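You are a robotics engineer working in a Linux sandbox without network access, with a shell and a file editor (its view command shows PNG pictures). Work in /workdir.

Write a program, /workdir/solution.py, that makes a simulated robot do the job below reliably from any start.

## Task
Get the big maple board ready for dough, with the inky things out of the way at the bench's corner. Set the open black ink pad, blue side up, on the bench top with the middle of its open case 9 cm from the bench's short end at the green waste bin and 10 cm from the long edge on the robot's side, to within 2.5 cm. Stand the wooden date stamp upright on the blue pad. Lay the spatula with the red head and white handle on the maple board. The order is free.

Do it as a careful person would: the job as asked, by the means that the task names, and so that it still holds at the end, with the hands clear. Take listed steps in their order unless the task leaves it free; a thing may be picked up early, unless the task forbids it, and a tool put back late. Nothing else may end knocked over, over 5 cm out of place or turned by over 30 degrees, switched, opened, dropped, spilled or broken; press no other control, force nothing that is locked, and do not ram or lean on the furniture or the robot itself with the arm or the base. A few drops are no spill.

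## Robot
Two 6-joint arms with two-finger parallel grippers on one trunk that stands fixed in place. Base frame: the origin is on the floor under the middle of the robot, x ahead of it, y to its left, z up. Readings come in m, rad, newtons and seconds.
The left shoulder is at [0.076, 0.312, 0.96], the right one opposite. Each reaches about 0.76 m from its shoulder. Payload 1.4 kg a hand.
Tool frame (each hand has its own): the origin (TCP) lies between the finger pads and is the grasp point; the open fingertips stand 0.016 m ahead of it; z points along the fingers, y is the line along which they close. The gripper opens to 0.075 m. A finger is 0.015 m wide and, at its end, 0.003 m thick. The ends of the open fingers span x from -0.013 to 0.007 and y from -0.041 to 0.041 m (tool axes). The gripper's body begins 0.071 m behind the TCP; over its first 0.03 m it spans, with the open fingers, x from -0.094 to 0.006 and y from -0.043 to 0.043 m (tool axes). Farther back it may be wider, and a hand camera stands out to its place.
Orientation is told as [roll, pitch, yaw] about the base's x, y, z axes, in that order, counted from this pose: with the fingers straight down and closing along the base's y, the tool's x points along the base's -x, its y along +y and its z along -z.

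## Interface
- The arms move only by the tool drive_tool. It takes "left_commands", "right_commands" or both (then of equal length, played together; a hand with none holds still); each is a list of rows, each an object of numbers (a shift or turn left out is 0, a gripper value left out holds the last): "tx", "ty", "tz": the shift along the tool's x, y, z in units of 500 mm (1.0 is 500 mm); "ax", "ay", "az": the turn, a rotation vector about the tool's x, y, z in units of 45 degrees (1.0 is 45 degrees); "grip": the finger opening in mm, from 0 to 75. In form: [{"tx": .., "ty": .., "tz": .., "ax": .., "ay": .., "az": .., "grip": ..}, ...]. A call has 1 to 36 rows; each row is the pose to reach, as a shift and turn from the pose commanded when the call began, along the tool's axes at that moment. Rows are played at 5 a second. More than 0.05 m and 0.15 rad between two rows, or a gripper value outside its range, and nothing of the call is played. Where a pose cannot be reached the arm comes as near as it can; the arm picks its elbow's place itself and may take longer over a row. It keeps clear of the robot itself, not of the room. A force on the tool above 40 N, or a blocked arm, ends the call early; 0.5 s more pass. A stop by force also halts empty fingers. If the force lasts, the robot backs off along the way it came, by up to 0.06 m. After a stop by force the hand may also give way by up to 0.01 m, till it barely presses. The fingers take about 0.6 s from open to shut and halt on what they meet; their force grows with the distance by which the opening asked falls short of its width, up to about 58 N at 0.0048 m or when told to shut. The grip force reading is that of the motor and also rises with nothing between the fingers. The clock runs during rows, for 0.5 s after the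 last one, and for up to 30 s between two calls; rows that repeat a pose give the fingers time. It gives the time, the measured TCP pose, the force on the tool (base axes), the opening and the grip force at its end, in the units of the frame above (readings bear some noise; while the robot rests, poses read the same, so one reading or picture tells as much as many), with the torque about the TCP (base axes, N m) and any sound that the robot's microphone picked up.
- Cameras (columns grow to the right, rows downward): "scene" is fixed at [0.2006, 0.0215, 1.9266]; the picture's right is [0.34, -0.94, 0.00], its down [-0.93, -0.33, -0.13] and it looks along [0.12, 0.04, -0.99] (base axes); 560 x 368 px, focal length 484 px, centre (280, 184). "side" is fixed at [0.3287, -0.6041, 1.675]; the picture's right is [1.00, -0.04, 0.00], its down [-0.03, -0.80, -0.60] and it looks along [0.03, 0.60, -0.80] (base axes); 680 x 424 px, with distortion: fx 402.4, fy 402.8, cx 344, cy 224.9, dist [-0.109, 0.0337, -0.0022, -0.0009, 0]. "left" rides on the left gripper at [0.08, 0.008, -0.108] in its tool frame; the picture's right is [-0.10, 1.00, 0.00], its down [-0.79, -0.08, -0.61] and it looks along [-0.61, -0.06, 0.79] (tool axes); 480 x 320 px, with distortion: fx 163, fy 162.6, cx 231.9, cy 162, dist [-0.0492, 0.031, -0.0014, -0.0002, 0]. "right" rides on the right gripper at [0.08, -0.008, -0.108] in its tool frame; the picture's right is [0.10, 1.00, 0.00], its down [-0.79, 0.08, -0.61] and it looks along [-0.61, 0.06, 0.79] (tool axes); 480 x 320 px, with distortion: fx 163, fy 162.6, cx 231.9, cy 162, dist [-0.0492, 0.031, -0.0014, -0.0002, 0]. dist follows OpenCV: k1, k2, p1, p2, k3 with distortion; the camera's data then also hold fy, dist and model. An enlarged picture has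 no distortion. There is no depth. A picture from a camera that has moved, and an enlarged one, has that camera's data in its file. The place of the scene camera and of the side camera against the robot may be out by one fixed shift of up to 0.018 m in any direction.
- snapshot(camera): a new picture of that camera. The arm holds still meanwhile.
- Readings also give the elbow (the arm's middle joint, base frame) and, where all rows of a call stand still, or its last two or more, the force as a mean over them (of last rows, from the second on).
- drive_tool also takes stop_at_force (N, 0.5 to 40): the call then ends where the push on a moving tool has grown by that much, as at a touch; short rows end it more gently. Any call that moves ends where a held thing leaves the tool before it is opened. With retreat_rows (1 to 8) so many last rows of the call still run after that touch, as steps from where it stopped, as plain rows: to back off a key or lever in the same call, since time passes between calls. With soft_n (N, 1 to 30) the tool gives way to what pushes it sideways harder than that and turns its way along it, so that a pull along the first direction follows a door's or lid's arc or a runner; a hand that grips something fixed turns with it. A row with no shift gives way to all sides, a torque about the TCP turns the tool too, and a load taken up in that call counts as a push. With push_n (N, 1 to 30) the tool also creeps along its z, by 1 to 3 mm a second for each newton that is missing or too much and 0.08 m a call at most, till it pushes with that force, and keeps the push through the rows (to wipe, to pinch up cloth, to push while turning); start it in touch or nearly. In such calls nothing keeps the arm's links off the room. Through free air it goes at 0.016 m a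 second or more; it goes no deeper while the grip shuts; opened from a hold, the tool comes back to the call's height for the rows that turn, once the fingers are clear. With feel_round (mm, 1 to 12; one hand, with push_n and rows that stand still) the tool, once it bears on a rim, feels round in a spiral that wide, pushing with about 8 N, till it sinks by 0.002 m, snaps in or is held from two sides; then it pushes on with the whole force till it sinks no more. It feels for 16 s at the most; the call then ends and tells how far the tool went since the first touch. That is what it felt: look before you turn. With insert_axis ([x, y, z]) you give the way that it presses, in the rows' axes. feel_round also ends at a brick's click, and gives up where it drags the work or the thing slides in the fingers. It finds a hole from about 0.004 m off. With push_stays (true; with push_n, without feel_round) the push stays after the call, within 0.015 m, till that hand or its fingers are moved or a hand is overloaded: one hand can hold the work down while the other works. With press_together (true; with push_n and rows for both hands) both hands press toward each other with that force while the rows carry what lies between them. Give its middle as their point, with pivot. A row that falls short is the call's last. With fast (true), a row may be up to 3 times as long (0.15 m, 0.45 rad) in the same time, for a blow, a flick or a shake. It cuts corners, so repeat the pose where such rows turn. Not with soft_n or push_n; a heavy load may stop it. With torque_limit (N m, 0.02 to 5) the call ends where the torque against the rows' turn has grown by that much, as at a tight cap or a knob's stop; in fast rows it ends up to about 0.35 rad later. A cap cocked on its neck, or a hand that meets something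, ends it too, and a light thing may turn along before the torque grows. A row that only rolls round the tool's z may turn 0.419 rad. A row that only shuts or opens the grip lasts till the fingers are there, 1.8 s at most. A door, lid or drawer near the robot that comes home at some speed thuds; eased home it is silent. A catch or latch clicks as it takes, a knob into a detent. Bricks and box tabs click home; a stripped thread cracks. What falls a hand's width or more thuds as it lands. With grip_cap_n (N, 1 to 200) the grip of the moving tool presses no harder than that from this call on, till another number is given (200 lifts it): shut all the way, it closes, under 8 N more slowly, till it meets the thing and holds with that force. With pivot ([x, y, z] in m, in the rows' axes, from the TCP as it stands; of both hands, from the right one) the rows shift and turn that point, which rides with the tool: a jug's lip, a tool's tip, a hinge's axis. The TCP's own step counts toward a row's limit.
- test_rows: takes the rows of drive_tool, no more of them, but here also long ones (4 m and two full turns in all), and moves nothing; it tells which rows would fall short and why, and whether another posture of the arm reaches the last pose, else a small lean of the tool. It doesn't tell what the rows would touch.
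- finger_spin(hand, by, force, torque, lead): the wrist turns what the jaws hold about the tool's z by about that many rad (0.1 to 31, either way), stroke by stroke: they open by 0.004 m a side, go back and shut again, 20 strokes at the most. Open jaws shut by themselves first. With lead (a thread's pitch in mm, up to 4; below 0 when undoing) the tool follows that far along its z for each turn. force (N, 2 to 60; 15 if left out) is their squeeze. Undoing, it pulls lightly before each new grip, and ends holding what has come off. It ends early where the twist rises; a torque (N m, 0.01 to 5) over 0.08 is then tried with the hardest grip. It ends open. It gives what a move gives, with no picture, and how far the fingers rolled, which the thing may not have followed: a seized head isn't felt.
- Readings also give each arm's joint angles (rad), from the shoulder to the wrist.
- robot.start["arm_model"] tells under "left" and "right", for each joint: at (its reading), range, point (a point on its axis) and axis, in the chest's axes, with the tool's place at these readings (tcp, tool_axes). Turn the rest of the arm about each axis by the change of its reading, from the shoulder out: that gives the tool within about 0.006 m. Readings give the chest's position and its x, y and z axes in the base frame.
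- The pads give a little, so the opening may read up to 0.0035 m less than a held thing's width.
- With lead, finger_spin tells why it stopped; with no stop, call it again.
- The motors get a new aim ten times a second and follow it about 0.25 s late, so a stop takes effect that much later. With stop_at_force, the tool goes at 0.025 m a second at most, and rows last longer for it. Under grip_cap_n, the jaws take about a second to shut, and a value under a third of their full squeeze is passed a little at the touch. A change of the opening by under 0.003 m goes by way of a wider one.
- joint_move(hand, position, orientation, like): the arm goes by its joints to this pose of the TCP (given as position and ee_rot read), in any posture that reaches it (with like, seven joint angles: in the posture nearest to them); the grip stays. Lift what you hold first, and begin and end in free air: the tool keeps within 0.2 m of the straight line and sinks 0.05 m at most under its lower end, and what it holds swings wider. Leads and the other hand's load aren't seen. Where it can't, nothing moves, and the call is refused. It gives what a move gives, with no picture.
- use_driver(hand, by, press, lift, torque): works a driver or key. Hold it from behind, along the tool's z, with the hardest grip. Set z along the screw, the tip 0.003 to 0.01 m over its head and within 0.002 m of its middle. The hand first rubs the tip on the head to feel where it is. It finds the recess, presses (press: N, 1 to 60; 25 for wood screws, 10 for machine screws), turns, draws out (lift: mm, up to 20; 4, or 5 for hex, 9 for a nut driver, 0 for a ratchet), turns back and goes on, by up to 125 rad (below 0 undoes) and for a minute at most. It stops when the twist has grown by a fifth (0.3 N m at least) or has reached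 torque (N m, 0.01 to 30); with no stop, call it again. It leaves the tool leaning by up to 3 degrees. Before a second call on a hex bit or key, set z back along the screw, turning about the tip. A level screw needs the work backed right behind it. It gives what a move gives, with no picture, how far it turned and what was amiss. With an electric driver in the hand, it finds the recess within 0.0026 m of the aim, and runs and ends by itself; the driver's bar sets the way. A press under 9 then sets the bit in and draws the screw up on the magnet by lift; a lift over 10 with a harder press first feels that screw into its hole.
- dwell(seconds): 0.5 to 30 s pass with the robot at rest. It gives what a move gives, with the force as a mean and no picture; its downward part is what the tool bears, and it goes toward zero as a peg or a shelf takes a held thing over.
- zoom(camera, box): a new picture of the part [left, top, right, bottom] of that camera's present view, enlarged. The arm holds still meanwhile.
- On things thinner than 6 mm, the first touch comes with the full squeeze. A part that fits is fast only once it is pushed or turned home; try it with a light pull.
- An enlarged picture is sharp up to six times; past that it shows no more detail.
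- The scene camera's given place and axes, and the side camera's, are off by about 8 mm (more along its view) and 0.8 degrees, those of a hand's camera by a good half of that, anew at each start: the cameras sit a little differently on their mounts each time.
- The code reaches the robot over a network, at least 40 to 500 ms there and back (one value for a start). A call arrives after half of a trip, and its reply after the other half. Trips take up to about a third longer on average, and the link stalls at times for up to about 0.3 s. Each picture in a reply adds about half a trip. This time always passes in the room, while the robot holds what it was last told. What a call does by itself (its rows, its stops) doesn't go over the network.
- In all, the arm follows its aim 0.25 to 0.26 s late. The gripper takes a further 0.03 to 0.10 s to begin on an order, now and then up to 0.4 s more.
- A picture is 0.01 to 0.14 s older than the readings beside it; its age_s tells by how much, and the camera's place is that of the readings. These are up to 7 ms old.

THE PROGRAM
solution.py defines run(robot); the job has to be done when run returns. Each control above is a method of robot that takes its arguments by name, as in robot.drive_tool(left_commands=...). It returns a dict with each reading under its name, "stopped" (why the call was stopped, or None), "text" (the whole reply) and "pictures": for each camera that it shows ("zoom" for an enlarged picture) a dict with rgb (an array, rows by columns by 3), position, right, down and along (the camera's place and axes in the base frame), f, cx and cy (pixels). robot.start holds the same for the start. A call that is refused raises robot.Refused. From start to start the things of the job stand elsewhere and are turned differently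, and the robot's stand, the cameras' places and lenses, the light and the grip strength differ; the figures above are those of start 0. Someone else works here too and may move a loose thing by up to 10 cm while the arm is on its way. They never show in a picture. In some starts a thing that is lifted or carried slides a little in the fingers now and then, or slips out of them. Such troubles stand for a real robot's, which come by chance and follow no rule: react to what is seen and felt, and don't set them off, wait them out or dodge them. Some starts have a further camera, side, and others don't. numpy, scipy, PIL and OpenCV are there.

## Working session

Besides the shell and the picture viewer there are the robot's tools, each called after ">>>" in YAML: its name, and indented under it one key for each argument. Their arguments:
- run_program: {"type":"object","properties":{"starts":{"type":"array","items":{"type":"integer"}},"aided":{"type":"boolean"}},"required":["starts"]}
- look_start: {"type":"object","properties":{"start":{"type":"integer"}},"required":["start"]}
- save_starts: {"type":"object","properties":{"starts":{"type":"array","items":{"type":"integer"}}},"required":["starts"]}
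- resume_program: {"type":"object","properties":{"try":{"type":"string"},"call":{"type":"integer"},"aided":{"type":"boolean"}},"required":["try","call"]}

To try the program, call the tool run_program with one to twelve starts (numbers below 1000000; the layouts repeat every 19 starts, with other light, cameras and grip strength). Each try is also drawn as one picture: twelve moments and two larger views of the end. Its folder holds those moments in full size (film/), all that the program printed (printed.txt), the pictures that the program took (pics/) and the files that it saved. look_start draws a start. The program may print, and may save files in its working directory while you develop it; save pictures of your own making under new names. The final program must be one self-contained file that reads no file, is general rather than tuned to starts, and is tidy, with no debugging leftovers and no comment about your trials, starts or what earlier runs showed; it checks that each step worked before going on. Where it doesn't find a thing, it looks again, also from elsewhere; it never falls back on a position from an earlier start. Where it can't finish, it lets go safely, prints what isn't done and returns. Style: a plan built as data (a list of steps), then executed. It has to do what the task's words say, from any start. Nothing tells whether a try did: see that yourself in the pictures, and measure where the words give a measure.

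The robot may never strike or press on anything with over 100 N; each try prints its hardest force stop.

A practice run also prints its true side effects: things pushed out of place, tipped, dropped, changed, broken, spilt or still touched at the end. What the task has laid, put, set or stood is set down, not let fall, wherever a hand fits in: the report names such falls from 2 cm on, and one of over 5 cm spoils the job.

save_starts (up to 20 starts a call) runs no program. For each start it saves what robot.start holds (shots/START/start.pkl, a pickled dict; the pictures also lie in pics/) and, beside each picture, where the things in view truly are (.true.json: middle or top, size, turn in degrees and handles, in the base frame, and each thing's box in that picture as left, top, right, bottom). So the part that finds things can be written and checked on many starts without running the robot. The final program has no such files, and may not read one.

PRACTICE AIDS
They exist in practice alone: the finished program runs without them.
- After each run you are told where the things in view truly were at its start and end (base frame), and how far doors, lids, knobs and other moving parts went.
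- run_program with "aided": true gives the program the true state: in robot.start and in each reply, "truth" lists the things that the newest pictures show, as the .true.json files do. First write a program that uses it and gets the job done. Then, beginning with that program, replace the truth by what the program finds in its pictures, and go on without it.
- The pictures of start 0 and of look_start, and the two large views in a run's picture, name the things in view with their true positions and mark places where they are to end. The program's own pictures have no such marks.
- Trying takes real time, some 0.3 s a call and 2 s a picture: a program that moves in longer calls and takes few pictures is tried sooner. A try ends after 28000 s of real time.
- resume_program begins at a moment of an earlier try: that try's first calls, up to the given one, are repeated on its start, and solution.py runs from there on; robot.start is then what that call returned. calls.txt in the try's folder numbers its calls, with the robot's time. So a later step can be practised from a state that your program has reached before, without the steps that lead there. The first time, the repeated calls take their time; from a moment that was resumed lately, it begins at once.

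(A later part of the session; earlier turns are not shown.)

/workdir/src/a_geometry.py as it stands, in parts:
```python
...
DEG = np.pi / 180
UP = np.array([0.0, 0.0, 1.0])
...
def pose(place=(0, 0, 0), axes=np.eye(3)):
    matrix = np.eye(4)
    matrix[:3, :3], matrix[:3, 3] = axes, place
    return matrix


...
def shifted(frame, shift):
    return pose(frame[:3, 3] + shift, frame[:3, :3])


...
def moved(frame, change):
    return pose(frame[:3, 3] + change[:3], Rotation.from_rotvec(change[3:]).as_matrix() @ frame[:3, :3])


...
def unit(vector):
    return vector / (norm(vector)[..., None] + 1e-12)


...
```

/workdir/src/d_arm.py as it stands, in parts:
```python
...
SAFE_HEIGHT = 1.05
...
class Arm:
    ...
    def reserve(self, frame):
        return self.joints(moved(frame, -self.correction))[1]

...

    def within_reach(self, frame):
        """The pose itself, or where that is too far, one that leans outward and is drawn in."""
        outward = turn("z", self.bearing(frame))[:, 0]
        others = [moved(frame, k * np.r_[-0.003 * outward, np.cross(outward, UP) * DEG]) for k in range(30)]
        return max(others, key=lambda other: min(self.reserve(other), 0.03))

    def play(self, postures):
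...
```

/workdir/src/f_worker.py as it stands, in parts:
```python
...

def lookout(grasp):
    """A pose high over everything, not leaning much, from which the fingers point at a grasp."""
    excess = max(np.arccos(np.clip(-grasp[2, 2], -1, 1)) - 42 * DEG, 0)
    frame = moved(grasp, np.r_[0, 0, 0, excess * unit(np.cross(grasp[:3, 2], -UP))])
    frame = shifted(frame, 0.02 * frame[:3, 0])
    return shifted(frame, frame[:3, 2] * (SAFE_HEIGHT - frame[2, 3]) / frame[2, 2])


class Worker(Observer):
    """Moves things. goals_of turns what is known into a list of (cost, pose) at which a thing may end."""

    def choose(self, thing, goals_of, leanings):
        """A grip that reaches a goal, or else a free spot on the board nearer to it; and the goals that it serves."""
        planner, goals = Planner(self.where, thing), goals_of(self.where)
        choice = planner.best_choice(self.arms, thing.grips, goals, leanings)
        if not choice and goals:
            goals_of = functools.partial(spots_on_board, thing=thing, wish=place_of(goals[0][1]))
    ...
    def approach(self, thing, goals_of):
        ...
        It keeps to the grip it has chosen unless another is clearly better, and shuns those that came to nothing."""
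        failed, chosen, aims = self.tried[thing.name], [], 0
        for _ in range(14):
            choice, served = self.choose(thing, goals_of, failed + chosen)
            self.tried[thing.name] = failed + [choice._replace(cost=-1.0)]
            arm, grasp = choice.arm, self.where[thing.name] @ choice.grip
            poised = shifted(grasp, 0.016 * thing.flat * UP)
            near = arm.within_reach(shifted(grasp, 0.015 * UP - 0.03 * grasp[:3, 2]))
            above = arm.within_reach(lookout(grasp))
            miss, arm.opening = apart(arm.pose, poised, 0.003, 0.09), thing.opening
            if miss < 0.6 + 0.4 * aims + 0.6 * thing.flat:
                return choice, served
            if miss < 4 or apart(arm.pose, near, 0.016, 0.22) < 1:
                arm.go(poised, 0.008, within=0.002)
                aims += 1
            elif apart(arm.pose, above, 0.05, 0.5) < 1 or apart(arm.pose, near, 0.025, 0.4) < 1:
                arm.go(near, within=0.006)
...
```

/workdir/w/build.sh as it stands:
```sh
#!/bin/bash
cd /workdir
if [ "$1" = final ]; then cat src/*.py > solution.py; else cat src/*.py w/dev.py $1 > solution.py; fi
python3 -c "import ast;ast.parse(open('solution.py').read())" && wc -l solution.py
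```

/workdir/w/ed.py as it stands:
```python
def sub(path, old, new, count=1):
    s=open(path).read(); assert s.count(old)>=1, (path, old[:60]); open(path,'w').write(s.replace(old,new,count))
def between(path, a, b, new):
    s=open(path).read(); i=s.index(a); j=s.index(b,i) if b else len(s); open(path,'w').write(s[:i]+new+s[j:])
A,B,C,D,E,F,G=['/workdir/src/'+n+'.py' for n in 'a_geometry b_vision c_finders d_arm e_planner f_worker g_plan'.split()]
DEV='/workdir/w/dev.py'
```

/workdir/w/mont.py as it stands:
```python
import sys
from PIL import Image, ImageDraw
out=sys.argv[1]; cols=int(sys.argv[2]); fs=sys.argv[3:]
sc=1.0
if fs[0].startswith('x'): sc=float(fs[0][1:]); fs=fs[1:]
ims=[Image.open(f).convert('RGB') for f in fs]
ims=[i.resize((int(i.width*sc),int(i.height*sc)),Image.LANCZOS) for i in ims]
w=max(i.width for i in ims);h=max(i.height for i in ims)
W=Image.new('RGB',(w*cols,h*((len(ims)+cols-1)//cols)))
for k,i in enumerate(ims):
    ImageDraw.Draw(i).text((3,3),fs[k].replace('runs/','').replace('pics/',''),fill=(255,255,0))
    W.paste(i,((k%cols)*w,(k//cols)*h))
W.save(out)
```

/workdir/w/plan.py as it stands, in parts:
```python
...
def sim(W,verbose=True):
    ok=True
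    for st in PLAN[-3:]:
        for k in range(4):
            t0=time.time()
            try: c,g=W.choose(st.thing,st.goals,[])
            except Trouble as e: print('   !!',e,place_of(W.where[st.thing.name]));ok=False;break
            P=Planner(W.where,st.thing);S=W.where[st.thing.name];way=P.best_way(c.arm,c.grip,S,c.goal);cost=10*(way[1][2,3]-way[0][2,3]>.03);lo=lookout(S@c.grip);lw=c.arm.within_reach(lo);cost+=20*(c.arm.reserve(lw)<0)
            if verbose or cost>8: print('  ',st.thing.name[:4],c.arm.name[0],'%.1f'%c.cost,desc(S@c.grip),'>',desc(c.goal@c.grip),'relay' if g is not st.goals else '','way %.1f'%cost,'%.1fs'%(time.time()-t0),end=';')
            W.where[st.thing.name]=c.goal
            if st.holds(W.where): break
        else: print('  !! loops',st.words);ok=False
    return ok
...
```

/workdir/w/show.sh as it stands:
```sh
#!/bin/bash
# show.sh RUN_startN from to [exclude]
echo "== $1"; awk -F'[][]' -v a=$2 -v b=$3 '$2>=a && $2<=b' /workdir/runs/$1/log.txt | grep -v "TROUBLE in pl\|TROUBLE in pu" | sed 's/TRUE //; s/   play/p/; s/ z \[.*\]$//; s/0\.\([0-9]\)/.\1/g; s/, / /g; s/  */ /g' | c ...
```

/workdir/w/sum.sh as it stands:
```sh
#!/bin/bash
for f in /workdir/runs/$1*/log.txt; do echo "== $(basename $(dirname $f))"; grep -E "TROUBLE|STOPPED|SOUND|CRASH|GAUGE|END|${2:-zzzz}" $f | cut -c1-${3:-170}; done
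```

```bash
cd /workdir && grep -h "choose" runs/015_start13/log.txt | cut -c1-170; python3 - <<'E'
import sys;sys.path.insert(0,'w')
from ed import *
between(F,'def lookout(grasp):','class Worker','''def lookout(arm, grasp):
    """A pose high over everything, not leaning much, from which the fingers point at a grasp."""
    frames = []
    for lean in np.array([42, 30, 18]) * DEG:
        excess = max(np.arccos(np.clip(-grasp[2, 2], -1, 1)) - lean, 0)
        frame = moved(grasp, np.r_[0, 0, 0, excess * unit(np.cross(grasp[:3, 2], -UP))]) @ pose((0.02, 0, 0))
        frames.append(arm.within_reach(shifted(frame, frame[:3, 2] * (SAFE_HEIGHT - frame[2, 3]) / frame[2, 2])))
    return arm.first_reachable(frames)


''')
sub(F,'above = arm.within_reach(lookout(grasp))','above = lookout(arm, grasp)')
sub(D,'''        others = [moved(frame, k * np.r_[-0.003 * outward, np.cross(outward, UP) * DEG]) for k in range(30)]
        return max(others, key=lambda other: min(self.reserve(other), 0.03))
''','''        step = np.r_[-0.003 * outward, np.cross(outward, UP) * DEG]
        return self.first_reachable([moved(frame, k * step) for k in range(30)])
''')
sub(D,'''    def within_reach(self''','''    def first_reachable(self, frames):
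        return max(frames, key=lambda frame: min(self.reserve(frame), 0.03))

    def within_reach(self''')
sub('w/plan.py','lo=lookout(S@c.grip);lw=c.arm.within_reach(lo)','lw=lookout(c.arm,S@c.grip)')
E
w/build.sh && python3 w/plan.py | grep -c "way 2"
```

```text
[14] choose ink pad right 0.9 [ 0.525 -0.192  0.929] h0 l26 r0 > [ 0.468 -0.411  0.899] h1 l26 r0 
[16] choose ink pad right 0.9 [ 0.526 -0.188  0.929] h-0 l26 r0 > [ 0.468 -0.411  0.899] h1 l26 r0 
[18] choose ink pad right 0.9 [ 0.528 -0.185  0.929] h-0 l26 r-0 > [ 0.468 -0.411  0.899] h1 l26 r0 
[21] choose ink pad right 0.9 [ 0.527 -0.184  0.929] h-0 l26 r-0 > [ 0.468 -0.411  0.899] h1 l26 r0 
[60] choose date stamp right 0.5 [ 0.676 -0.075  0.973] h9 l60 r0 > [ 0.525 -0.358  0.956] h33 l60 r-0 
[62] choose date stamp right 0.8 [ 0.67  -0.074  0.972] h5 l60 r-0 > [ 0.525 -0.358  0.956] h33 l60 r-0 
[64] choose date stamp right 0.7 [ 0.669 -0.073  0.972] h6 l60 r-0 > [ 0.525 -0.358  0.956] h33 l60 r-0 
[67] choose date stamp right 0.5 [ 0.669 -0.073  0.972] h6 l60 r0 > [ 0.525 -0.358  0.956] h33 l60 r-0 
[91] choose spatula left 4.0 [0.413 0.253 0.896] h-95 l17 r12 > [0.513 0.094 0.926] h-95 l17 r12 
[93] choose spatula left 3.4 [0.407 0.251 0.896] h-93 l27 r12 > [0.544 0.047 0.926] h-93 l27 r12 
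[95] choose spatula left 3.1 [0.406 0.244 0.896] h-93 l27 r12 > [0.544 0.047 0.926] h-93 l27 r12 
[98] choose spatula left 3.2 [0.405 0.242 0.896] h-93 l27 r12 > [0.544 0.047 0.926] h-93 l27 r12 
[102] choose spatula left 3.2 [0.405 0.245 0.896] h-93 l27 r12 > [0.544 0.047 0.926] h-93 l27 r12 
1413 solution.py
0
```

>>> run_program:
  starts: [8,11,13,7,14,15,16,17,18,57,43,47]
  aided: true

```text
start 8: the program ran to its end; ended at 352 s after 188 calls; force stops 0; side effects: none; picture: runs/016_start8/film.png
truly, at the start (base frame, m): ink pad middle [0.531, 0.027, 0.918], turned 90.0 degrees; maple bench middle [0.769, 1.12, 0.44], turned 90.0 degrees; date stamp middle [0.693, 0.151, 0.949], turned -142.0 degrees; ink pad top [0.567, 0.027, 0.924], turned 90.0 degrees; red spatula middle [0.42, 0.147, 0.884], turned -90.0 degrees; maple board top [0.584, 0.229, 0.91], turned 90.0 degrees; maple board middle [0.604, 0.199, 0.895], turned 90.0 degrees; proofing basket middle [0.613, 0.6, 0.913], turned 80.0 degrees; proofing basket middle [0.613, 0.6, 0.932], turned 80.0 degrees; proofing basket middle [0.613, 0.6, 0.952], turned 80.0 degrees; proofing basket middle [0.613, 0.601, 0.971], turned 80.0 degrees
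truly, at the end (base frame, m): ink pad middle [0.489, -0.155, 0.888], turned 91.0 degrees; maple bench middle [0.769, 1.12, 0.44], turned 90.0 degrees; date stamp middle [0.523, -0.15, 0.933], turned -90.0 degrees; ink pad top [0.525, -0.154, 0.894], turned 91.0 degrees; red spatula middle [0.571, 0.237, 0.914], turned -45.0 degrees; maple board top [0.584, 0.229, 0.91], turned 90.0 degrees
Trouble: the left hand does not see the date stamp
All done.

start 11: the program ran to its end; ended at 254 s after 141 calls; force stops 0; side effects: none; picture: runs/016_start11/film.png
truly, at the start (base frame, m): ink pad middle [0.568, 0.005, 0.918], turned 90.0 degrees; maple bench middle [0.719, 1.12, 0.44], turned 90.0 degrees; date stamp middle [0.607, 0.127, 0.949], turned -133.0 degrees; ink pad top [0.604, 0.005, 0.924], turned 90.0 degrees; red spatula middle [0.37, 0.147, 0.884], turned -90.0 degrees; maple board top [0.534, 0.229, 0.91], turned 90.0 degrees; maple board middle [0.554, 0.199, 0.895], turned 90.0 degrees; proofing basket middle [0.563, 0.6, 0.913], turned 80.0 degrees; proofing basket middle [0.563, 0.6, 0.932], turned 80.0 degrees; proofing basket middle [0.563, 0.6, 0.952], turned 80.0 degrees; proofing basket middle [0.563, 0.601, 0.971], turned 80.0 degrees; small white loaf middle [0.742, -0.048, 0.924]
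truly, at the end (base frame, m): ink pad middle [0.441, -0.159, 0.888], turned 90.0 degrees; maple bench middle [0.719, 1.12, 0.44], turned 90.0 degrees; date stamp middle [0.473, -0.156, 0.933], turned -91.0 degrees; ink pad top [0.477, -0.159, 0.894], turned 90.0 degrees; red spatula middle [0.495, 0.253, 0.914], turned -91.0 degrees; maple board top [0.534, 0.229, 0.91], turned 90.0 degrees
All done.

start 13: the program ran to its end; ended at 211 s after 127 calls; force stops 0; side effects: none; picture: runs/016_start13/film.png
truly, at the start (base frame, m): ink pad middle [0.547, -0.141, 0.918], turned 90.0 degrees; maple bench middle [0.769, 0.92, 0.44], turned 90.0 degrees; date stamp middle [0.673, -0.08, 0.949], turned 70.0 degrees; ink pad top [0.583, -0.141, 0.924], turned 90.0 degrees; red spatula middle [0.415, 0.255, 0.884], turned 85.0 degrees; maple board top [0.584, 0.029, 0.91], turned 90.0 degrees; proofing basket middle [0.613, 0.4, 0.913], turned 80.0 degrees; proofing basket middle [0.613, 0.4, 0.932], turned 80.0 degrees; proofing basket middle [0.613, 0.4, 0.952], turned 80.0 degrees; proofing basket middle [0.613, 0.401, 0.971], turned 80.0 degrees; maple board middle [0.604, -0.001, 0.895], turned 90.0 degrees; measuring jug middle [0.5, 0.69, 0.952], turned 110.0 degrees
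truly, at the end (base frame, m): ink pad middle [0.49, -0.356, 0.888], turned 91.0 degrees; maple bench middle [0.769, 0.92, 0.44], turned 90.0 degrees; date stamp middle [0.529, -0.356, 0.933], turned 90.0 degrees; ink pad top [0.526, -0.355, 0.894], turned 91.0 degrees; red spatula middle [0.516, 0.101, 0.914], turned 86.0 degrees; maple board top [0.584, 0.029, 0.91], turned 90.0 degrees
All done.

start 7: the program ran to its end; ended at 295 s after 179 calls; force stops 0; side effects: none; picture: runs/016_start7/film.png
truly, at the start (base frame, m): ink pad middle [0.645, -0.126, 0.918], turned 90.0 degrees; maple bench middle [0.819, 0.97, 0.44], turned 90.0 degrees; date stamp middle [0.745, -0.018, 0.949], turned -102.0 degrees; ink pad top [0.681, -0.126, 0.924], turned 90.0 degrees; red spatula middle [0.461, 0.267, 0.884], turned 89.0 degrees; maple board top [0.634, 0.079, 0.91], turned 90.0 degrees; proofing basket middle [0.663, 0.45, 0.913], turned 80.0 degrees; proofing basket middle [0.663, 0.45, 0.932], turned 80.0 degrees; proofing basket middle [0.663, 0.45, 0.952], turned 80.0 degrees; proofing basket middle [0.663, 0.451, 0.971], turned 80.0 degrees; maple board middle [0.654, 0.049, 0.895], turned 90.0 degrees
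truly, at the end (base frame, m): ink pad middle [0.546, -0.306, 0.888], turned 92.0 degrees; maple bench middle [0.819, 0.97, 0.44], turned 90.0 degrees; date stamp middle [0.579, -0.308, 0.933], turned -87.0 degrees; ink pad top [0.582, -0.305, 0.894], turned 92.0 degrees; red spatula middle [0.57, 0.145, 0.914], turned 89.0 degrees; maple board top [0.634, 0.079, 0.91], turned 90.0 degrees
All done.

start 14: the program ran to its end; ended at 337 s after 189 calls; force stops 0; side effects: none; picture: runs/016_start14/film.png
truly, at the start (base frame, m): ink pad middle [0.521, 0.077, 0.918], turned 90.0 degrees; maple bench middle [0.719, 1.07, 0.44], turned 90.0 degrees; date stamp middle [0.654, 0.033, 0.949], turned -177.0 degrees; ink pad top [0.557, 0.077, 0.924], turned 90.0 degrees; red spatula middle [0.354, 0.045, 0.884], turned -90.0 degrees; maple board top [0.534, 0.179, 0.91], turned 90.0 degrees; maple board middle [0.554, 0.149, 0.895], turned 90.0 degrees; proofing basket middle [0.563, 0.55, 0.913], turned 80.0 degrees; proofing basket middle [0.563, 0.55, 0.932], turned 80.0 degrees; proofing basket middle [0.563, 0.55, 0.952], turned 80.0 degrees; proofing basket middle [0.563, 0.551, 0.971], turned 80.0 degrees
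truly, at the end (base frame, m): ink pad middle [0.439, -0.214, 0.888], turned 98.0 degrees; maple bench middle [0.719, 1.07, 0.44], turned 90.0 degrees; date stamp middle [0.473, -0.211, 0.933], turned 117.0 degrees; ink pad top [0.475, -0.209, 0.894], turned 98.0 degrees; red spatula middle [0.514, 0.206, 0.914], turned -89.0 degrees; maple board top [0.534, 0.179, 0.91], turned 90.0 degrees
All done.

start 15: the program ran to its end; ended at 277 s after 164 calls; force stops 0; side effects: none; picture: runs/016_start15/film.png
truly, at the start (base frame, m): ink pad middle [0.464, -0.004, 0.918], turned 90.0 degrees; maple bench middle [0.719, 1.02, 0.44], turned 90.0 degrees; date stamp middle [0.627, 0.019, 0.949], turned 7.0 degrees; ink pad top [0.5, -0.004, 0.924], turned 90.0 degrees; red spatula middle [0.37, 0.047, 0.884], turned -90.0 degrees; maple board top [0.534, 0.129, 0.91], turned 90.0 degrees; maple board middle [0.554, 0.099, 0.895], turned 90.0 degrees; proofing basket middle [0.563, 0.5, 0.913], turned 80.0 degrees; proofing basket middle [0.563, 0.5, 0.932], turned 80.0 degrees; proofing basket middle [0.563, 0.5, 0.952], turned 80.0 degrees; proofing basket middle [0.563, 0.501, 0.971], turned 80.0 degrees
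truly, at the end (base frame, m): ink pad middle [0.442, -0.262, 0.888], turned 87.0 degrees; maple bench middle [0.719, 1.02, 0.44], turned 90.0 degrees; date stamp middle [0.477, -0.262, 0.933], turned -96.0 degrees; ink pad top [0.478, -0.263, 0.894], turned 87.0 degrees; red spatula middle [0.525, 0.146, 0.914], turned -90.0 degrees; maple board top [0.534, 0.129, 0.91], turned 90.0 degrees
Trouble: the ink pad is no longer in the hand
Trouble: the ink pad is no longer in the hand
All done.

start 16: the program ran to its end; ended at 289 s after 135 calls; force stops 0; side effects: none; picture: runs/016_start16/film.png
truly, at the start (base frame, m): ink pad middle [0.467, 0.082, 0.918], turned 90.0 degrees; maple bench middle [0.719, 1.07, 0.44], turned 90.0 degrees; date stamp middle [0.636, -0.032, 0.949], turned -128.0 degrees; ink pad top [0.503, 0.082, 0.924], turned 90.0 degrees; red spatula middle [0.37, 0.097, 0.884], turned -90.0 degrees; maple board top [0.534, 0.179, 0.91], turned 90.0 degrees; maple board middle [0.554, 0.149, 0.895], turned 90.0 degrees; proofing basket middle [0.563, 0.55, 0.913], turned 80.0 degrees; proofing basket middle [0.563, 0.55, 0.932], turned 80.0 degrees; proofing basket middle [0.563, 0.55, 0.952], turned 80.0 degrees; proofing basket middle [0.563, 0.551, 0.971], turned 80.0 degrees
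truly, at the end (base frame, m): ink pad middle [0.447, -0.204, 0.888], turned 91.0 degrees; maple bench middle [0.719, 1.07, 0.44], turned 90.0 degrees; date stamp middle [0.479, -0.205, 0.933], turned -88.0 degrees; ink pad top [0.483, -0.203, 0.894], turned 91.0 degrees; red spatula middle [0.498, 0.209, 0.914], turned -89.0 degrees; maple board top [0.534, 0.179, 0.91], turned 90.0 degrees
All done.

start 17: the program ran to its end; ended at 233 s after 133 calls; force stops 0; side effects: none; picture: runs/016_start17/film.png
truly, at the start (base frame, m): ink pad middle [0.487, 0.07, 0.918], turned 90.0 degrees; maple bench middle [0.719, 1.07, 0.44], turned 90.0 degrees; date stamp middle [0.614, -0.042, 0.949], turned -46.0 degrees; ink pad top [0.523, 0.07, 0.924], turned 90.0 degrees; red spatula middle [0.37, 0.097, 0.884], turned -90.0 degrees; maple board top [0.534, 0.179, 0.91], turned 90.0 degrees; maple board middle [0.554, 0.149, 0.895], turned 90.0 degrees; proofing basket middle [0.563, 0.55, 0.913], turned 80.0 degrees; proofing basket middle [0.563, 0.55, 0.932], turned 80.0 degrees; proofing basket middle [0.563, 0.55, 0.952], turned 80.0 degrees; proofing basket middle [0.563, 0.551, 0.971], turned 80.0 degrees
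truly, at the end (base frame, m): ink pad middle [0.438, -0.207, 0.888], turned 93.0 degrees; maple bench middle [0.719, 1.07, 0.44], turned 90.0 degrees; date stamp middle [0.472, -0.203, 0.933], turned -88.0 degrees; ink pad top [0.474, -0.205, 0.894], turned 93.0 degrees; red spatula middle [0.493, 0.153, 0.914], turned -91.0 degrees; maple board top [0.534, 0.179, 0.91], turned 90.0 degrees
All done.

start 18: the program ran to its end; ended at 202 s after 125 calls; force stops 0; side effects: none; picture: runs/016_start18/film.png
truly, at the start (base frame, m): ink pad middle [0.52, 0.016, 0.918], turned 90.0 degrees; maple bench middle [0.719, 1.07, 0.44], turned 90.0 degrees; date stamp middle [0.628, -0.016, 0.949], turned -91.0 degrees; ink pad top [0.556, 0.016, 0.924], turned 90.0 degrees; red spatula middle [0.37, 0.097, 0.884], turned -90.0 degrees; maple board top [0.534, 0.179, 0.91], turned 90.0 degrees; maple board middle [0.554, 0.149, 0.895], turned 90.0 degrees; proofing basket middle [0.563, 0.55, 0.913], turned 80.0 degrees; proofing basket middle [0.563, 0.55, 0.932], turned 80.0 degrees; proofing basket middle [0.563, 0.55, 0.952], turned 80.0 degrees; proofing basket middle [0.563, 0.551, 0.971], turned 80.0 degrees
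truly, at the end (base frame, m): ink pad middle [0.442, -0.207, 0.888], turned 89.0 degrees; maple bench middle [0.719, 1.07, 0.44], turned 90.0 degrees; date stamp middle [0.478, -0.206, 0.933], turned -89.0 degrees; ink pad top [0.478, -0.207, 0.894], turned 89.0 degrees; red spatula middle [0.502, 0.202, 0.914], turned -89.0 degrees; maple board top [0.534, 0.179, 0.91], turned 90.0 degrees
All done.

start 57: the program ran to its end; ended at 296 s after 168 calls; force stops 0; side effects: none; picture: runs/016_start57/film.png
truly, at the start (base frame, m): ink pad middle [0.534, -0.049, 0.918], turned 90.0 degrees; maple bench middle [0.669, 1.07, 0.44], turned 90.0 degrees; date stamp middle [0.502, 0.067, 0.949], turned 21.0 degrees; ink pad top [0.57, -0.049, 0.924], turned 90.0 degrees; red spatula middle [0.32, 0.097, 0.884], turned -90.0 degrees; maple board top [0.484, 0.179, 0.91], turned 90.0 degrees; proofing basket middle [0.513, 0.551, 0.971], turned 80.0 degrees; proofing basket middle [0.513, 0.55, 0.952], turned 80.0 degrees; proofing basket middle [0.513, 0.55, 0.932], turned 80.0 degrees; proofing basket middle [0.513, 0.55, 0.913], turned 80.0 degrees; measuring jug middle [0.4, 0.84, 0.952], turned 110.0 degrees; maple board middle [0.504, 0.149, 0.895], turned 90.0 degrees; small white loaf middle [0.692, -0.098, 0.924]
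truly, at the end (base frame, m): ink pad middle [0.399, -0.214, 0.888], turned 90.0 degrees; maple bench middle [0.669, 1.07, 0.44], turned 90.0 degrees; date stamp middle [0.434, -0.21, 0.933], turned 91.0 degrees; ink pad top [0.435, -0.214, 0.894], turned 90.0 degrees; red spatula middle [0.474, 0.199, 0.914], turned -90.0 degrees; maple board top [0.484, 0.179, 0.91], turned 90.0 degrees
Trouble: the right arm stopped: stopped in row 10 (right hand): the held thing left the tool; the commanded pose is now the measured one
Trouble: the ink pad is no longer in the hand
Trouble: the left hand does not see the spatula
All done.

start 43: the program ran to its end; ended at 249 s after 136 calls; force stops 0; side effects: none; picture: runs/016_start43/film.png
truly, at the start (base frame, m): ink pad middle [0.527, 0.034, 0.918], turned 90.0 degrees; maple bench middle [0.719, 1.02, 0.44], turned 90.0 degrees; date stamp middle [0.517, -0.087, 0.949], turned 118.0 degrees; ink pad top [0.563, 0.034, 0.924], turned 90.0 degrees; red spatula middle [0.37, 0.047, 0.884], turned -90.0 degrees; maple board top [0.534, 0.129, 0.91], turned 90.0 degrees; maple board middle [0.554, 0.099, 0.895], turned 90.0 degrees; proofing basket middle [0.563, 0.5, 0.913], turned 80.0 degrees; proofing basket middle [0.563, 0.5, 0.932], turned 80.0 degrees; proofing basket middle [0.563, 0.5, 0.952], turned 80.0 degrees; proofing basket middle [0.563, 0.501, 0.971], turned 80.0 degrees
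truly, at the end (base frame, m): ink pad middle [0.447, -0.265, 0.888], turned 91.0 degrees; maple bench middle [0.719, 1.02, 0.44], turned 90.0 degrees; date stamp middle [0.482, -0.267, 0.933], turned 89.0 degrees; ink pad top [0.483, -0.264, 0.894], turned 91.0 degrees; red spatula middle [0.496, 0.153, 0.914], turned -90.0 degrees; maple board top [0.534, 0.129, 0.91], turned 90.0 degrees
All done.

start 47: the program ran to its end; ended at 215 s after 129 calls; force stops 0; side effects: none; picture: runs/016_start47/film.png
truly, at the start (base frame, m): ink pad middle [0.502, -0.084, 0.918], turned 90.0 degrees; maple bench middle [0.719, 0.97, 0.44], turned 90.0 degrees; date stamp middle [0.643, -0.087, 0.949], turned 82.0 degrees; ink pad top [0.538, -0.084, 0.924], turned 90.0 degrees; red spatula middle [0.366, 0.297, 0.884], turned 86.0 degrees; maple board top [0.534, 0.079, 0.91], turned 90.0 degrees; proofing basket middle [0.563, 0.45, 0.913], turned 80.0 degrees; proofing basket middle [0.563, 0.45, 0.932], turned 80.0 degrees; proofing basket middle [0.563, 0.45, 0.952], turned 80.0 degrees; proofing basket middle [0.563, 0.451, 0.971], turned 80.0 degrees; maple board middle [0.554, 0.049, 0.895], turned 90.0 degrees
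truly, at the end (base frame, m): ink pad middle [0.435, -0.306, 0.888], turned 91.0 degrees; maple bench middle [0.719, 0.97, 0.44], turned 90.0 degrees; date stamp middle [0.472, -0.305, 0.933], turned 93.0 degrees; ink pad top [0.471, -0.306, 0.894], turned 91.0 degrees; red spatula middle [0.494, 0.095, 0.914], turned 86.0 degrees; maple board top [0.534, 0.079, 0.91], turned 90.0 degrees
All done.
```

```bash
cd /workdir && cp -r src bak/src_016 && w/sum.sh 016 | grep -v "GAUGE scene"
```

```text
== 016_start11
[70] GAUGE [1. 4. 0.] true [1. 3. 0.]
[141] END t None pad [3. 1. 0.] yaw 0 stamp [-4.  3.  0.] yaw -1 tilt 0 spatula [-59.  54.   0.]
== 016_start13
[52] GAUGE [2. 3. 0.] true [-0.  4.  0.]
[127] END t None pad [2. 4. 0.] yaw 1 stamp [ 3. -1.  0.] yaw -1 tilt 0 spatula [-88. 102.   0.]
== 016_start14
[57] GAUGE [-11.   5.   0.] true [-11.   4.   0.]
[103] GAUGE [ 4. -5.  0.] true [ 1. -4.  0.]
[189] END t None pad [ 1. -4.  0.] yaw 8 stamp [-2. -2.  0.] yaw 19 tilt 0 spatula [-40.  57.   0.]
== 016_start15
[37] TROUBLE in check_hold the ink pad is no longer in the hand
[37] TROUBLE in check_hold the ink pad is no longer in the hand
[80] GAUGE [ 3. -1.  0.] true [ 3. -2.  0.]
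[164] END t None pad [ 4. -2.  0.] yaw -3 stamp [-1.  2.  0.] yaw -3 tilt 0 spatula [-29.  47.   0.]
== 016_start16
[58] GAUGE [5. 5. 0.] true [6. 5. 0.]
[135] END t None pad [9. 6. 0.] yaw 1 stamp [-4. -2.  0.] yaw 1 tilt 0 spatula [-56.  60.   0.]
== 016_start17
[56] GAUGE [-4.  5.  0.] true [-3.  4.  0.]
[133] END t None pad [0. 3. 0.] yaw 3 stamp [-2.  2.  0.] yaw -1 tilt 0 spatula [-61.   4.   0.]
== 016_start18
[53] GAUGE [-0.  4.  0.] true [0. 2. 0.]
[125] END t None pad [4. 3. 0.] yaw -1 stamp [-0.  2.  0.] yaw 2 tilt 0 spatula [-52.  53.   0.]
== 016_start43
[61] GAUGE [ 6. -2.  0.] true [ 6. -3.  0.]
[136] END t None pad [ 9. -5.  0.] yaw 1 stamp [-1. -3.  0.] yaw -2 tilt 0 spatula [-58.  54.   0.]
== 016_start47
[58] GAUGE [-6.  4.  0.] true [-6.  3.  0.]
[129] END t None pad [-3.  4.  0.] yaw 1 stamp [1. 0. 0.] yaw 2 tilt 0 spatula [-60.  46.   0.]
== 016_start57
[34] STOPPED stopped in row 10 (right hand): the held thing left the tool; the commanded pose is now the measured one
[34] TROUBLE in play the right arm stopped: stopped in row 10 (right hand): the held thing left the tool; the commanded pose is now the measured one
[34] TROUBLE in check_hold the ink pad is no longer in the hand
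[79] GAUGE [11. -3.  0.] true [11. -4.  0.]
[127] TROUBLE in sight the left hand does not see the spatula
[168] END t None pad [11. -4.  0.] yaw 0 stamp [-1.  4.  0.] yaw 1 tilt 0 spatula [-30.  50.   0.]
== 016_start7
[60] GAUGE [6. 3. 0.] true [6. 4. 0.]
[179] END t None pad [8. 4. 0.] yaw 2 stamp [-3. -3.  0.] yaw 1 tilt 0 spatula [-84.  96.   0.]
== 016_start8
[55] GAUGE [2. 6. 0.] true [1. 5. 0.]
[63] TROUBLE in sight the left hand does not see the date stamp
[188] END t None pad [1. 5. 0.] yaw 1 stamp [-2.  4.  0.] yaw -1 tilt 0 spatula [-33.  38.   0.]
```

```bash
cd /workdir && w/show.sh 016_start8 55 85 "^\[[0-9]*\] p "; w/show.sh 016_start57 118 140 "^\[[0-9]*\] p "; ls runs/016_start8/o06* runs/016_start57/o12*; python3 w/mont.py w/m.png 2 runs/016_start8/o063* runs/016_start57/o127*
```

```text
== 016_start8
[55] corner .77 err (14 -6 0 | .0 .0 -1.0) eye [ .014 -.008 .181]
[55] GAUGE [2. 6. 0.] true [1. 5. 0.]
[55] DID ink pad
[58] spot ink pad scene .92/1.00 err (15 -9 -0 | .0 -.0 .5) [.489 -.155 .888] yaw 91.0 tilt 0
[59] spot date stamp scene .84/1.00 err (14 -10 0 | -.0 -.0 179.6) [.693 .151 .949] yaw -142.0 tilt 0
[59] spot spatula scene .81/1.00 err (17 -10 0 | .0 -.0 .0) [.42 .147 .884] yaw -9.0 tilt 0
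[59] GAUGE scene True [-2. 3. -0.] true [1. 5. 0.]
[59] choose date stamp left 3.8 [.707 .141 .972] h-42 l60 r0 > [ .54 -.163 .956] h-6 l60 r0 
[61] sight date stamp .67/.77 err (-31 26 0 | .0 .0 172.7) corr (4 -8 53 | 5.6 2.7 3.8) [.693 .151 .949] yaw -142.0 tilt 0
[61] choose date stamp left 1.1 [.662 .177 .972] h-59 l60 r0 > [ .54 -.163 .956] h2 l60 r0 
[63] TROUBLE in sight the left hand does not see the date stamp
[65] spot ink pad scene .92/1.00 err (15 -9 -0 | .0 -.0 .6) [.489 -.155 .888] yaw 91.0 tilt 0
[66] spot date stamp scene .85/1.00 err (15 -10 -1 | -.0 -.0 179.4) [.693 .151 .949] yaw -142.0 tilt 0
[66] spot spatula scene .80/1.00 err (17 -10 0 | .0 -.0 .0) [.42 .147 .884] yaw -9.0 tilt 0
[66] choose date stamp left 3.9 [.708 .141 .971] h-43 l60 r0 > [ .54 -.163 .956] h-6 l60 r0 
[68] sight date stamp .67/1.00 err (-37 2 0 | -.0 -.0 -17.2) corr (4 -8 70 | -2.5 1.5 2.0) [.693 .151 .949] yaw -142.0 tilt 0
[68] choose date stamp left 2.2 [.656 .153 .972] h-52 l60 r0 > [ .54 -.163 .956] h-8 l60 r0 
[70] sight date stamp .77/.83 err (25 -13 0 | .0 .0 146.4) corr (4 -8 32 | -2.5 1.2 1.9) [.693 .151 .949] yaw -142.0 tilt 0
[70] choose date stamp left 5.1 [.718 .138 .973] h-2 l60 r10 > [ .54 -.163 .956] h-76 l60 r10 
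[73] sight date stamp .79/1.00 err (17 -3 0 | -.0 -.0 -179.8) corr (4 -8 19 | -5.4 -7.6 2.4) [.693 .151 .949] yaw -142.0 tilt 0
[73] choose date stamp left 4.6 [.711 .148 .973] h-21 l68 r26 > [.589 .04 .973] h-21 l68 r26 RELAY
[76] sight date stamp .79/1.00 err (17 -3 0 | .0 .0 178.1) corr (4 -8 13 | -5.2 -8.1 1.8) [.693 .151 .949] yaw -142.0 tilt 0
[76] choose date stamp left 3.3 [.71 .147 .973] h-23 l68 r26 > [.589 .04 .973] h-23 l68 r26 RELAY
[79] sight date stamp .83/1.00 err (25 -5 0 | .0 .0 176.0) corr (4 -8 28 | -5.0 -7.9 1.3) [.693 .151 .949] yaw -142.0 tilt 0
[79] choose date stamp left 3.6 [.719 .146 .973] h-25 l68 r26 > [.589 .04 .973] h-25 l68 r26 RELAY
[81] sight date stamp .84/1.00 err (25 -5 0 | .0 .0 176.4) corr (4 -8 29 | -5.1 -7.8 .8) [.693 .151 .949] yaw -142.0 tilt 0
[81] choose date stamp left 3.5 [.718 .145 .973] h-25 l68 r26 > [.589 .04 .973] h-25 l68 r26 RELAY
[85] sight date stamp .86/1.00 err (25 -8 0 | .0 .0 179.0) corr (4 -8 29 | -5.5 -7.6 .5) [.693 .151 .949] yaw -142.0 tilt 0
[85] choose date stamp left 3.6 [.719 .142 .973] h-22 l68 r26 > [.589 .04 .973] h-22 l68 r26 RELAY
== 016_start57
[118] sight date stamp .86/1.00 err (-12 -21 0 | .0 .0 -.2) corr (-14 -24 -5 | -.3 6.9 -1.6) [.434 -.21 .933] yaw 91.0 tilt 0
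[118] DID date stamp
[121] spot ink pad scene .92/1.00 err (-15 -8 -0 | .0 -.0 .1) [.399 -.214 .888] yaw 9.0 tilt 0
[122] spot date stamp scene .95/1.00 err (-15 -6 0 | -.0 .0 -.2) [.434 -.21 .933] yaw 91.0 tilt 0
[122] spot spatula scene .86/1.00 err (-14 -6 0 | .0 -.0 .2) [.32 .097 .884] yaw -9.0 tilt 0
[122] choose spatula left 2.6 [.306 .1 .896] h-90 l12 r0 > [.46 .203 .926] h-90 l12 r0 
[124] sight spatula .86/1.00 err (-14 -6 0 | .0 .0 -.0) corr (-10 -6 -0 | 2.1 -2.0 -4.4) [.32 .097 .884] yaw -9.0 tilt 0
[124] choose spatula left 2.6 [.306 .1 .896] h-90 l12 r0 > [.46 .203 .926] h-90 l12 r0 
[127] TROUBLE in sight the left hand does not see the spatula
[130] spot ink pad scene .92/1.00 err (-15 -8 -0 | .0 -.0 .3) [.399 -.214 .888] yaw 9.0 tilt 0
[131] spot date stamp scene .95/1.00 err (-15 -7 -0 | -.0 .0 -.2) [.434 -.21 .933] yaw 91.0 tilt 0
[131] spot spatula scene .86/1.00 err (-14 -8 0 | .0 -.0 -.2) [.319 .165 .884] yaw -9.0 tilt 0
[131] choose spatula left 3.3 [.305 .171 .896] h90 l0 r-0 > [.46 .208 .926] h90 l0 r0 
[133] sight spatula .89/1.00 err (-14 -8 0 | .0 .0 .1) corr (-21 -10 1 | 3.5 -1.8 -4.7) [.319 .165 .884] yaw -9.0 tilt 0
[133] choose spatula left 3.3 [.305 .171 .896] h90 l0 r0 > [.46 .208 .926] h90 l0 r0 
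[135] sight spatula .90/.70 err (-16 -7 0 | .0 .0 .0) corr (-21 -10 1 | 2.9 -1.8 -4.8) [.319 .165 .884] yaw -9.0 tilt 0
[135] choose spatula left 3.2 [.303 .172 .896] h90 l0 r0 > [.46 .208 .926] h90 l0 r0 
[138] sight spatula .90/.69 err (-16 -7 0 | .0 .0 .3) corr (-21 -10 2 | 2.8 -1.9 -4.6) [.319 .165 .884] yaw -9.0 tilt 0
[138] choose spatula left 3.2 [.303 .172 .896] h90 l0 r0 > [.46 .208 .926] h90 l0 r0 
runs/016_start57/o124_spatula.jpg
runs/016_start57/o127_FAILspatula.jpg
runs/016_start8/o061_datestamp.jpg
runs/016_start8/o063_FAILdatestamp.jpg
runs/016_start8/o068_datestamp.jpg
```

View /workdir/w/m.png

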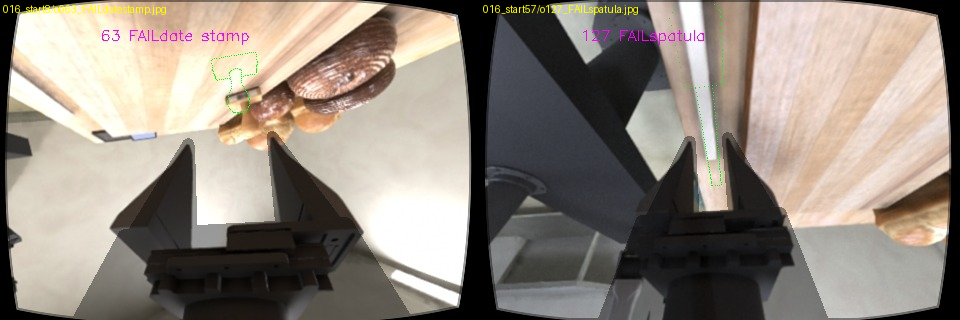

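```bash
cd /workdir && python3 w/mont.py w/m.png 3 runs/016_start8/o061* runs/016_start8/o068* runs/016_start8/o070* runs/016_start8/o073* runs/016_start8/o076* runs/016_start8/o079*; w/show.sh 016_start8 59 80 "sight\|choose\|spot"; cat w/viz.py
```

```text
== 016_start8
[59] GAUGE scene True [-2. 3. -0.] true [1. 5. 0.]
[60] p l 28 [.615 .219 1.058] h-44 l53 r-0 lag (-2 2 8 | .2 -.4 .4) F [2.8 .5 3.5] gap .07 .0
[62] p l 4 [.597 .269 1.001] h-63 l51 r4 lag (-0 -1 4 | .1 -.7 .1) F [.5 -.3 2.2] gap .07 .0
[64] p l 25 [-.031 .551 1.014] h108 l22 r-2 lag (2 -2 -2 | -.4 -.1 -.5) F [.4 -1.8 -.8] gap .07 .1
[67] p l 26 [.62 .212 .998] h-44 l43 r2 lag (-6 -4 2 | .2 1.2 -.0) F [5.3 -.4 3.1] gap .07 .0
[69] p l 7 [.632 .181 .932] h-54 l58 r3 lag (-4 -1 -0 | .5 .5 .1) F [-7.2 -.7 -.4] gap .07 .2
[71] p l 6 [.632 .181 1.005] h-54 l58 r2 lag (-1 -0 -12 | -.0 1.1 -.0) F [2.2 -.5 -1.8] gap .07 .1
[72] p l 9 [.613 .146 1.014] h-6 l45 r10 lag (1 2 -4 | .2 .1 -.2) F [-2.6 2.0 -2.1] gap .07 .0
[74] p l 3 [.612 .148 1.021] h-6 l45 r10 lag (1 1 -10 | .2 .8 .1) F [4.4 -1.0 -.2] gap .07 .1
[75] p l 6 [.602 .182 1.024] h-36 l38 r20 lag (-0 -2 -7 | .2 .9 .0) F [9.8 -3.8 4.3] gap .07 .1
[77] p l 8 [.679 .159 .996] h-29 l60 r27 lag (-0 -2 10 | -.3 -.5 .2) F [-2.3 .4 1.0] gap .07 .1
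[78] p l 2 [.679 .161 .987] h-29 l59 r27 lag (-0 -3 9 | -.4 -.8 .2) F [1.9 -.9 1.6] gap .07 .2
[80] p l 3 [.685 .162 .967] h-31 l58 r27 lag (-3 -1 4 | .2 .3 .3) F [-3.6 .0 .1] gap .07 .0
from data import *
import glob as _g,os,time
if os.path.exists('/workdir/w/a.png'): os.remove('/workdir/w/a.png')
for _f in sorted(_g.glob('/workdir/src/*.py')): exec(compile(open(_f).read(),_f,'exec'))
def draw(view,items,P=None,half=None,n=200):
    if P is None: M=np.array([[1.,0,0],[0,1,0]]);sz=view.rgb.shape[1::-1]; 
    else:
        u,v=view.project(np.array(P));h=half*view.focal/view.depth(np.array(P));M=np.array([[2*h/n,0,u-h],[0,2*h/n,v-h]]);sz=(n,n)
    if P is None and half: M[:,:2]/=half;sz=(int(sz[0]*half),int(sz[1]*half))
    im=cv2.warpAffine((view.rgb*(1-.4*view.blind[...,None])+view.blind[...,None]*[0,50,0]).astype(np.uint8),M,sz,flags=cv2.INTER_LINEAR|cv2.WARP_INVERSE_MAP)
    for shape,T in items:
        for q in (view.project(shape.outline(T,view)[0])-M[:,2])/M[0,0]:
            if abs(q).max()<3000: cv2.circle(im,(int(round(q[0])),int(round(q[1]))),1 if P is None else 0,(0,255,0),-1)
    return im
def tp(T,name):
    if name=='maple board': return level(np.array(T['top']['top'])+[.02,-.03,0],0)
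    t=T[name];c=np.array(t['centre']);y=t['yaw']*DEG
    if name=='maple bench': return level([c[0]-.381,c[1]-1.37,.88],0)
    if name=='maple board': return level([c[0],c[1],.91],y-np.pi/2)
    return level([c[0],c[1],t['foot_top_z'][0]],{'ink pad':y-np.pi/2,'date stamp':y,'red spatula':y+np.pi}[name])
def recs(pattern, thing=None):
    for f in sorted(glob.glob(f'/workdir/runs/{pattern}/rec.pkl')):
        for r in pickle.load(open(f,'rb')):
            if thing is None or r['thing']==thing:
                r['run']=f.split('/')[-2]; r['v']=View(*r['view'][:4], r['view'][4].astype(np.float32)); yield r
def fd(v): return '(' + ' '.join('%.0f' % x for x in v[:3] * 1000) + '|' + ' '.join('%.0f' % x for x in v[3:] / DEG) + ')'
```

View /workdir/w/m.png

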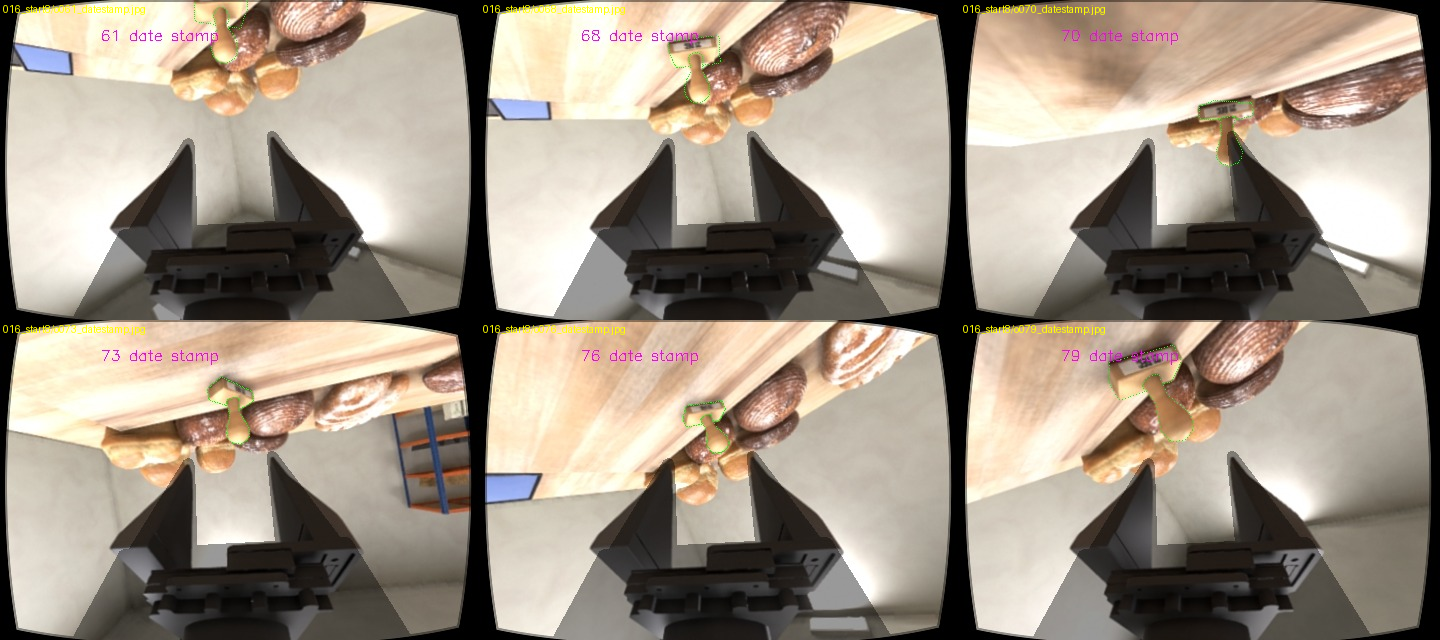

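```bash
cd /workdir && ls runs/016_start8/pics | head -30 | tr '\n' ' '; ls runs/016_start8/pics | wc -l; cat runs/016_start8/pics/000_left.json | tr -d ' \n' | cut -c1-600; echo; head -12 runs/016_start8/calls.txt | cut -c1-150; cat w/data.py; ls w
```

```text
000_left.json 000_left.png 000_right.json 000_right.png 000_scene.json 000_scene.png 000_side.json 000_side.png 004_zoom.json 004_zoom.png 008_zoom.json 008_zoom.png 010_zoom.json 010_zoom.png 011_scene.json 011_scene.png 012_left.json 012_left.png 013_right.json 013_right.png 017_right.json 017_right.png 018_zoom.json 018_zoom.png 023_scene.json 023_scene.png 024_zoom.json 024_zoom.png 027_right.json 027_right.png 132
{"position":[0.2287,0.309,0.9971],"right":[0.0965,0.9953,0.0045],"down":[0.7794,-0.0784,0.6217],"along":[0.6191,-0.0564,-0.7833],"f":163.0,"cx":231.9,"cy":162.0,"fy":162.6,"dist":[-0.0492,0.031,-0.0014,-0.0002,0],"model":"radial","age_s":0.095}

1 2.8 s drive_tool
2 7.5 s drive_tool
3 7.8 s zoom
4 10.7 s drive_tool
5 15.4 s drive_tool
6 15.6 s zoom
7 17.3 s drive_tool
8 17.5 s zoom
9 18.0 s snapshot
10 22.0 s snapshot
11 22.5 s snapshot
12 28.1 s drive_tool
import pickle,glob,json,numpy as np,cv2
from PIL import Image
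np.set_printoptions(precision=4,suppress=True,linewidth=170)
def sets():
    for f in sorted(glob.glob('/workdir/runs/00[78]*/data.pkl')):
        D={}
        for e in pickle.load(open(f,'rb')):
            t=e['tag']
            if t=='tips': t+='_'+e['hand'][0]
            D[t]=e
        yield int(f.split('start')[1].split('/')[0]),D
def shots():
    for s in sorted(int(f.split('/')[-1]) for f in glob.glob('/workdir/shots/*')):
        d=pickle.load(open(f'/workdir/shots/{s}/start.pkl','rb'));T={}
        for c in d['pictures']:
            for t in json.load(open(f'/workdir/shots/{s}/pics/000_{c}.true.json'))['things']:
                if 'centre' in t: T[t['name']]=t
                elif t['name']=='maple board': T['top']=t
        yield s,d,T
def grid(ims,cols,out='/workdir/w/a.png',labels=None):
    h=max(i.shape[0] for i in ims);w=max(i.shape[1] for i in ims)
    W=np.zeros((h*((len(ims)+cols-1)//cols),w*cols,3),np.uint8)
    for k,i in enumerate(ims):
        if i.ndim==2: i=np.dstack([np.clip(i*255.,0,255).astype(np.uint8)]*3)
        i=np.ascontiguousarray(i).copy()
        if labels: cv2.putText(i,str(labels[k]),(2,12),0,.45,(255,0,255),1)
        W[k//cols*h:k//cols*h+i.shape[0],k%cols*w:k%cols*w+i.shape[1]]=i
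    Image.fromarray(W).save(out)
b.png
build.sh
data.py
dev.py
dist.py
e1.py
e2.py
e3.py
e4.py
ed.py
fit.pkl
hv.py
kin.py
lib0.py
m.png
m0.png
m1.png
m2.png
m3.png
man.py
mont.py
plan.py
show.sh
src_v0
sum.sh
t.py
t2.py
viz.py
x1.py
```

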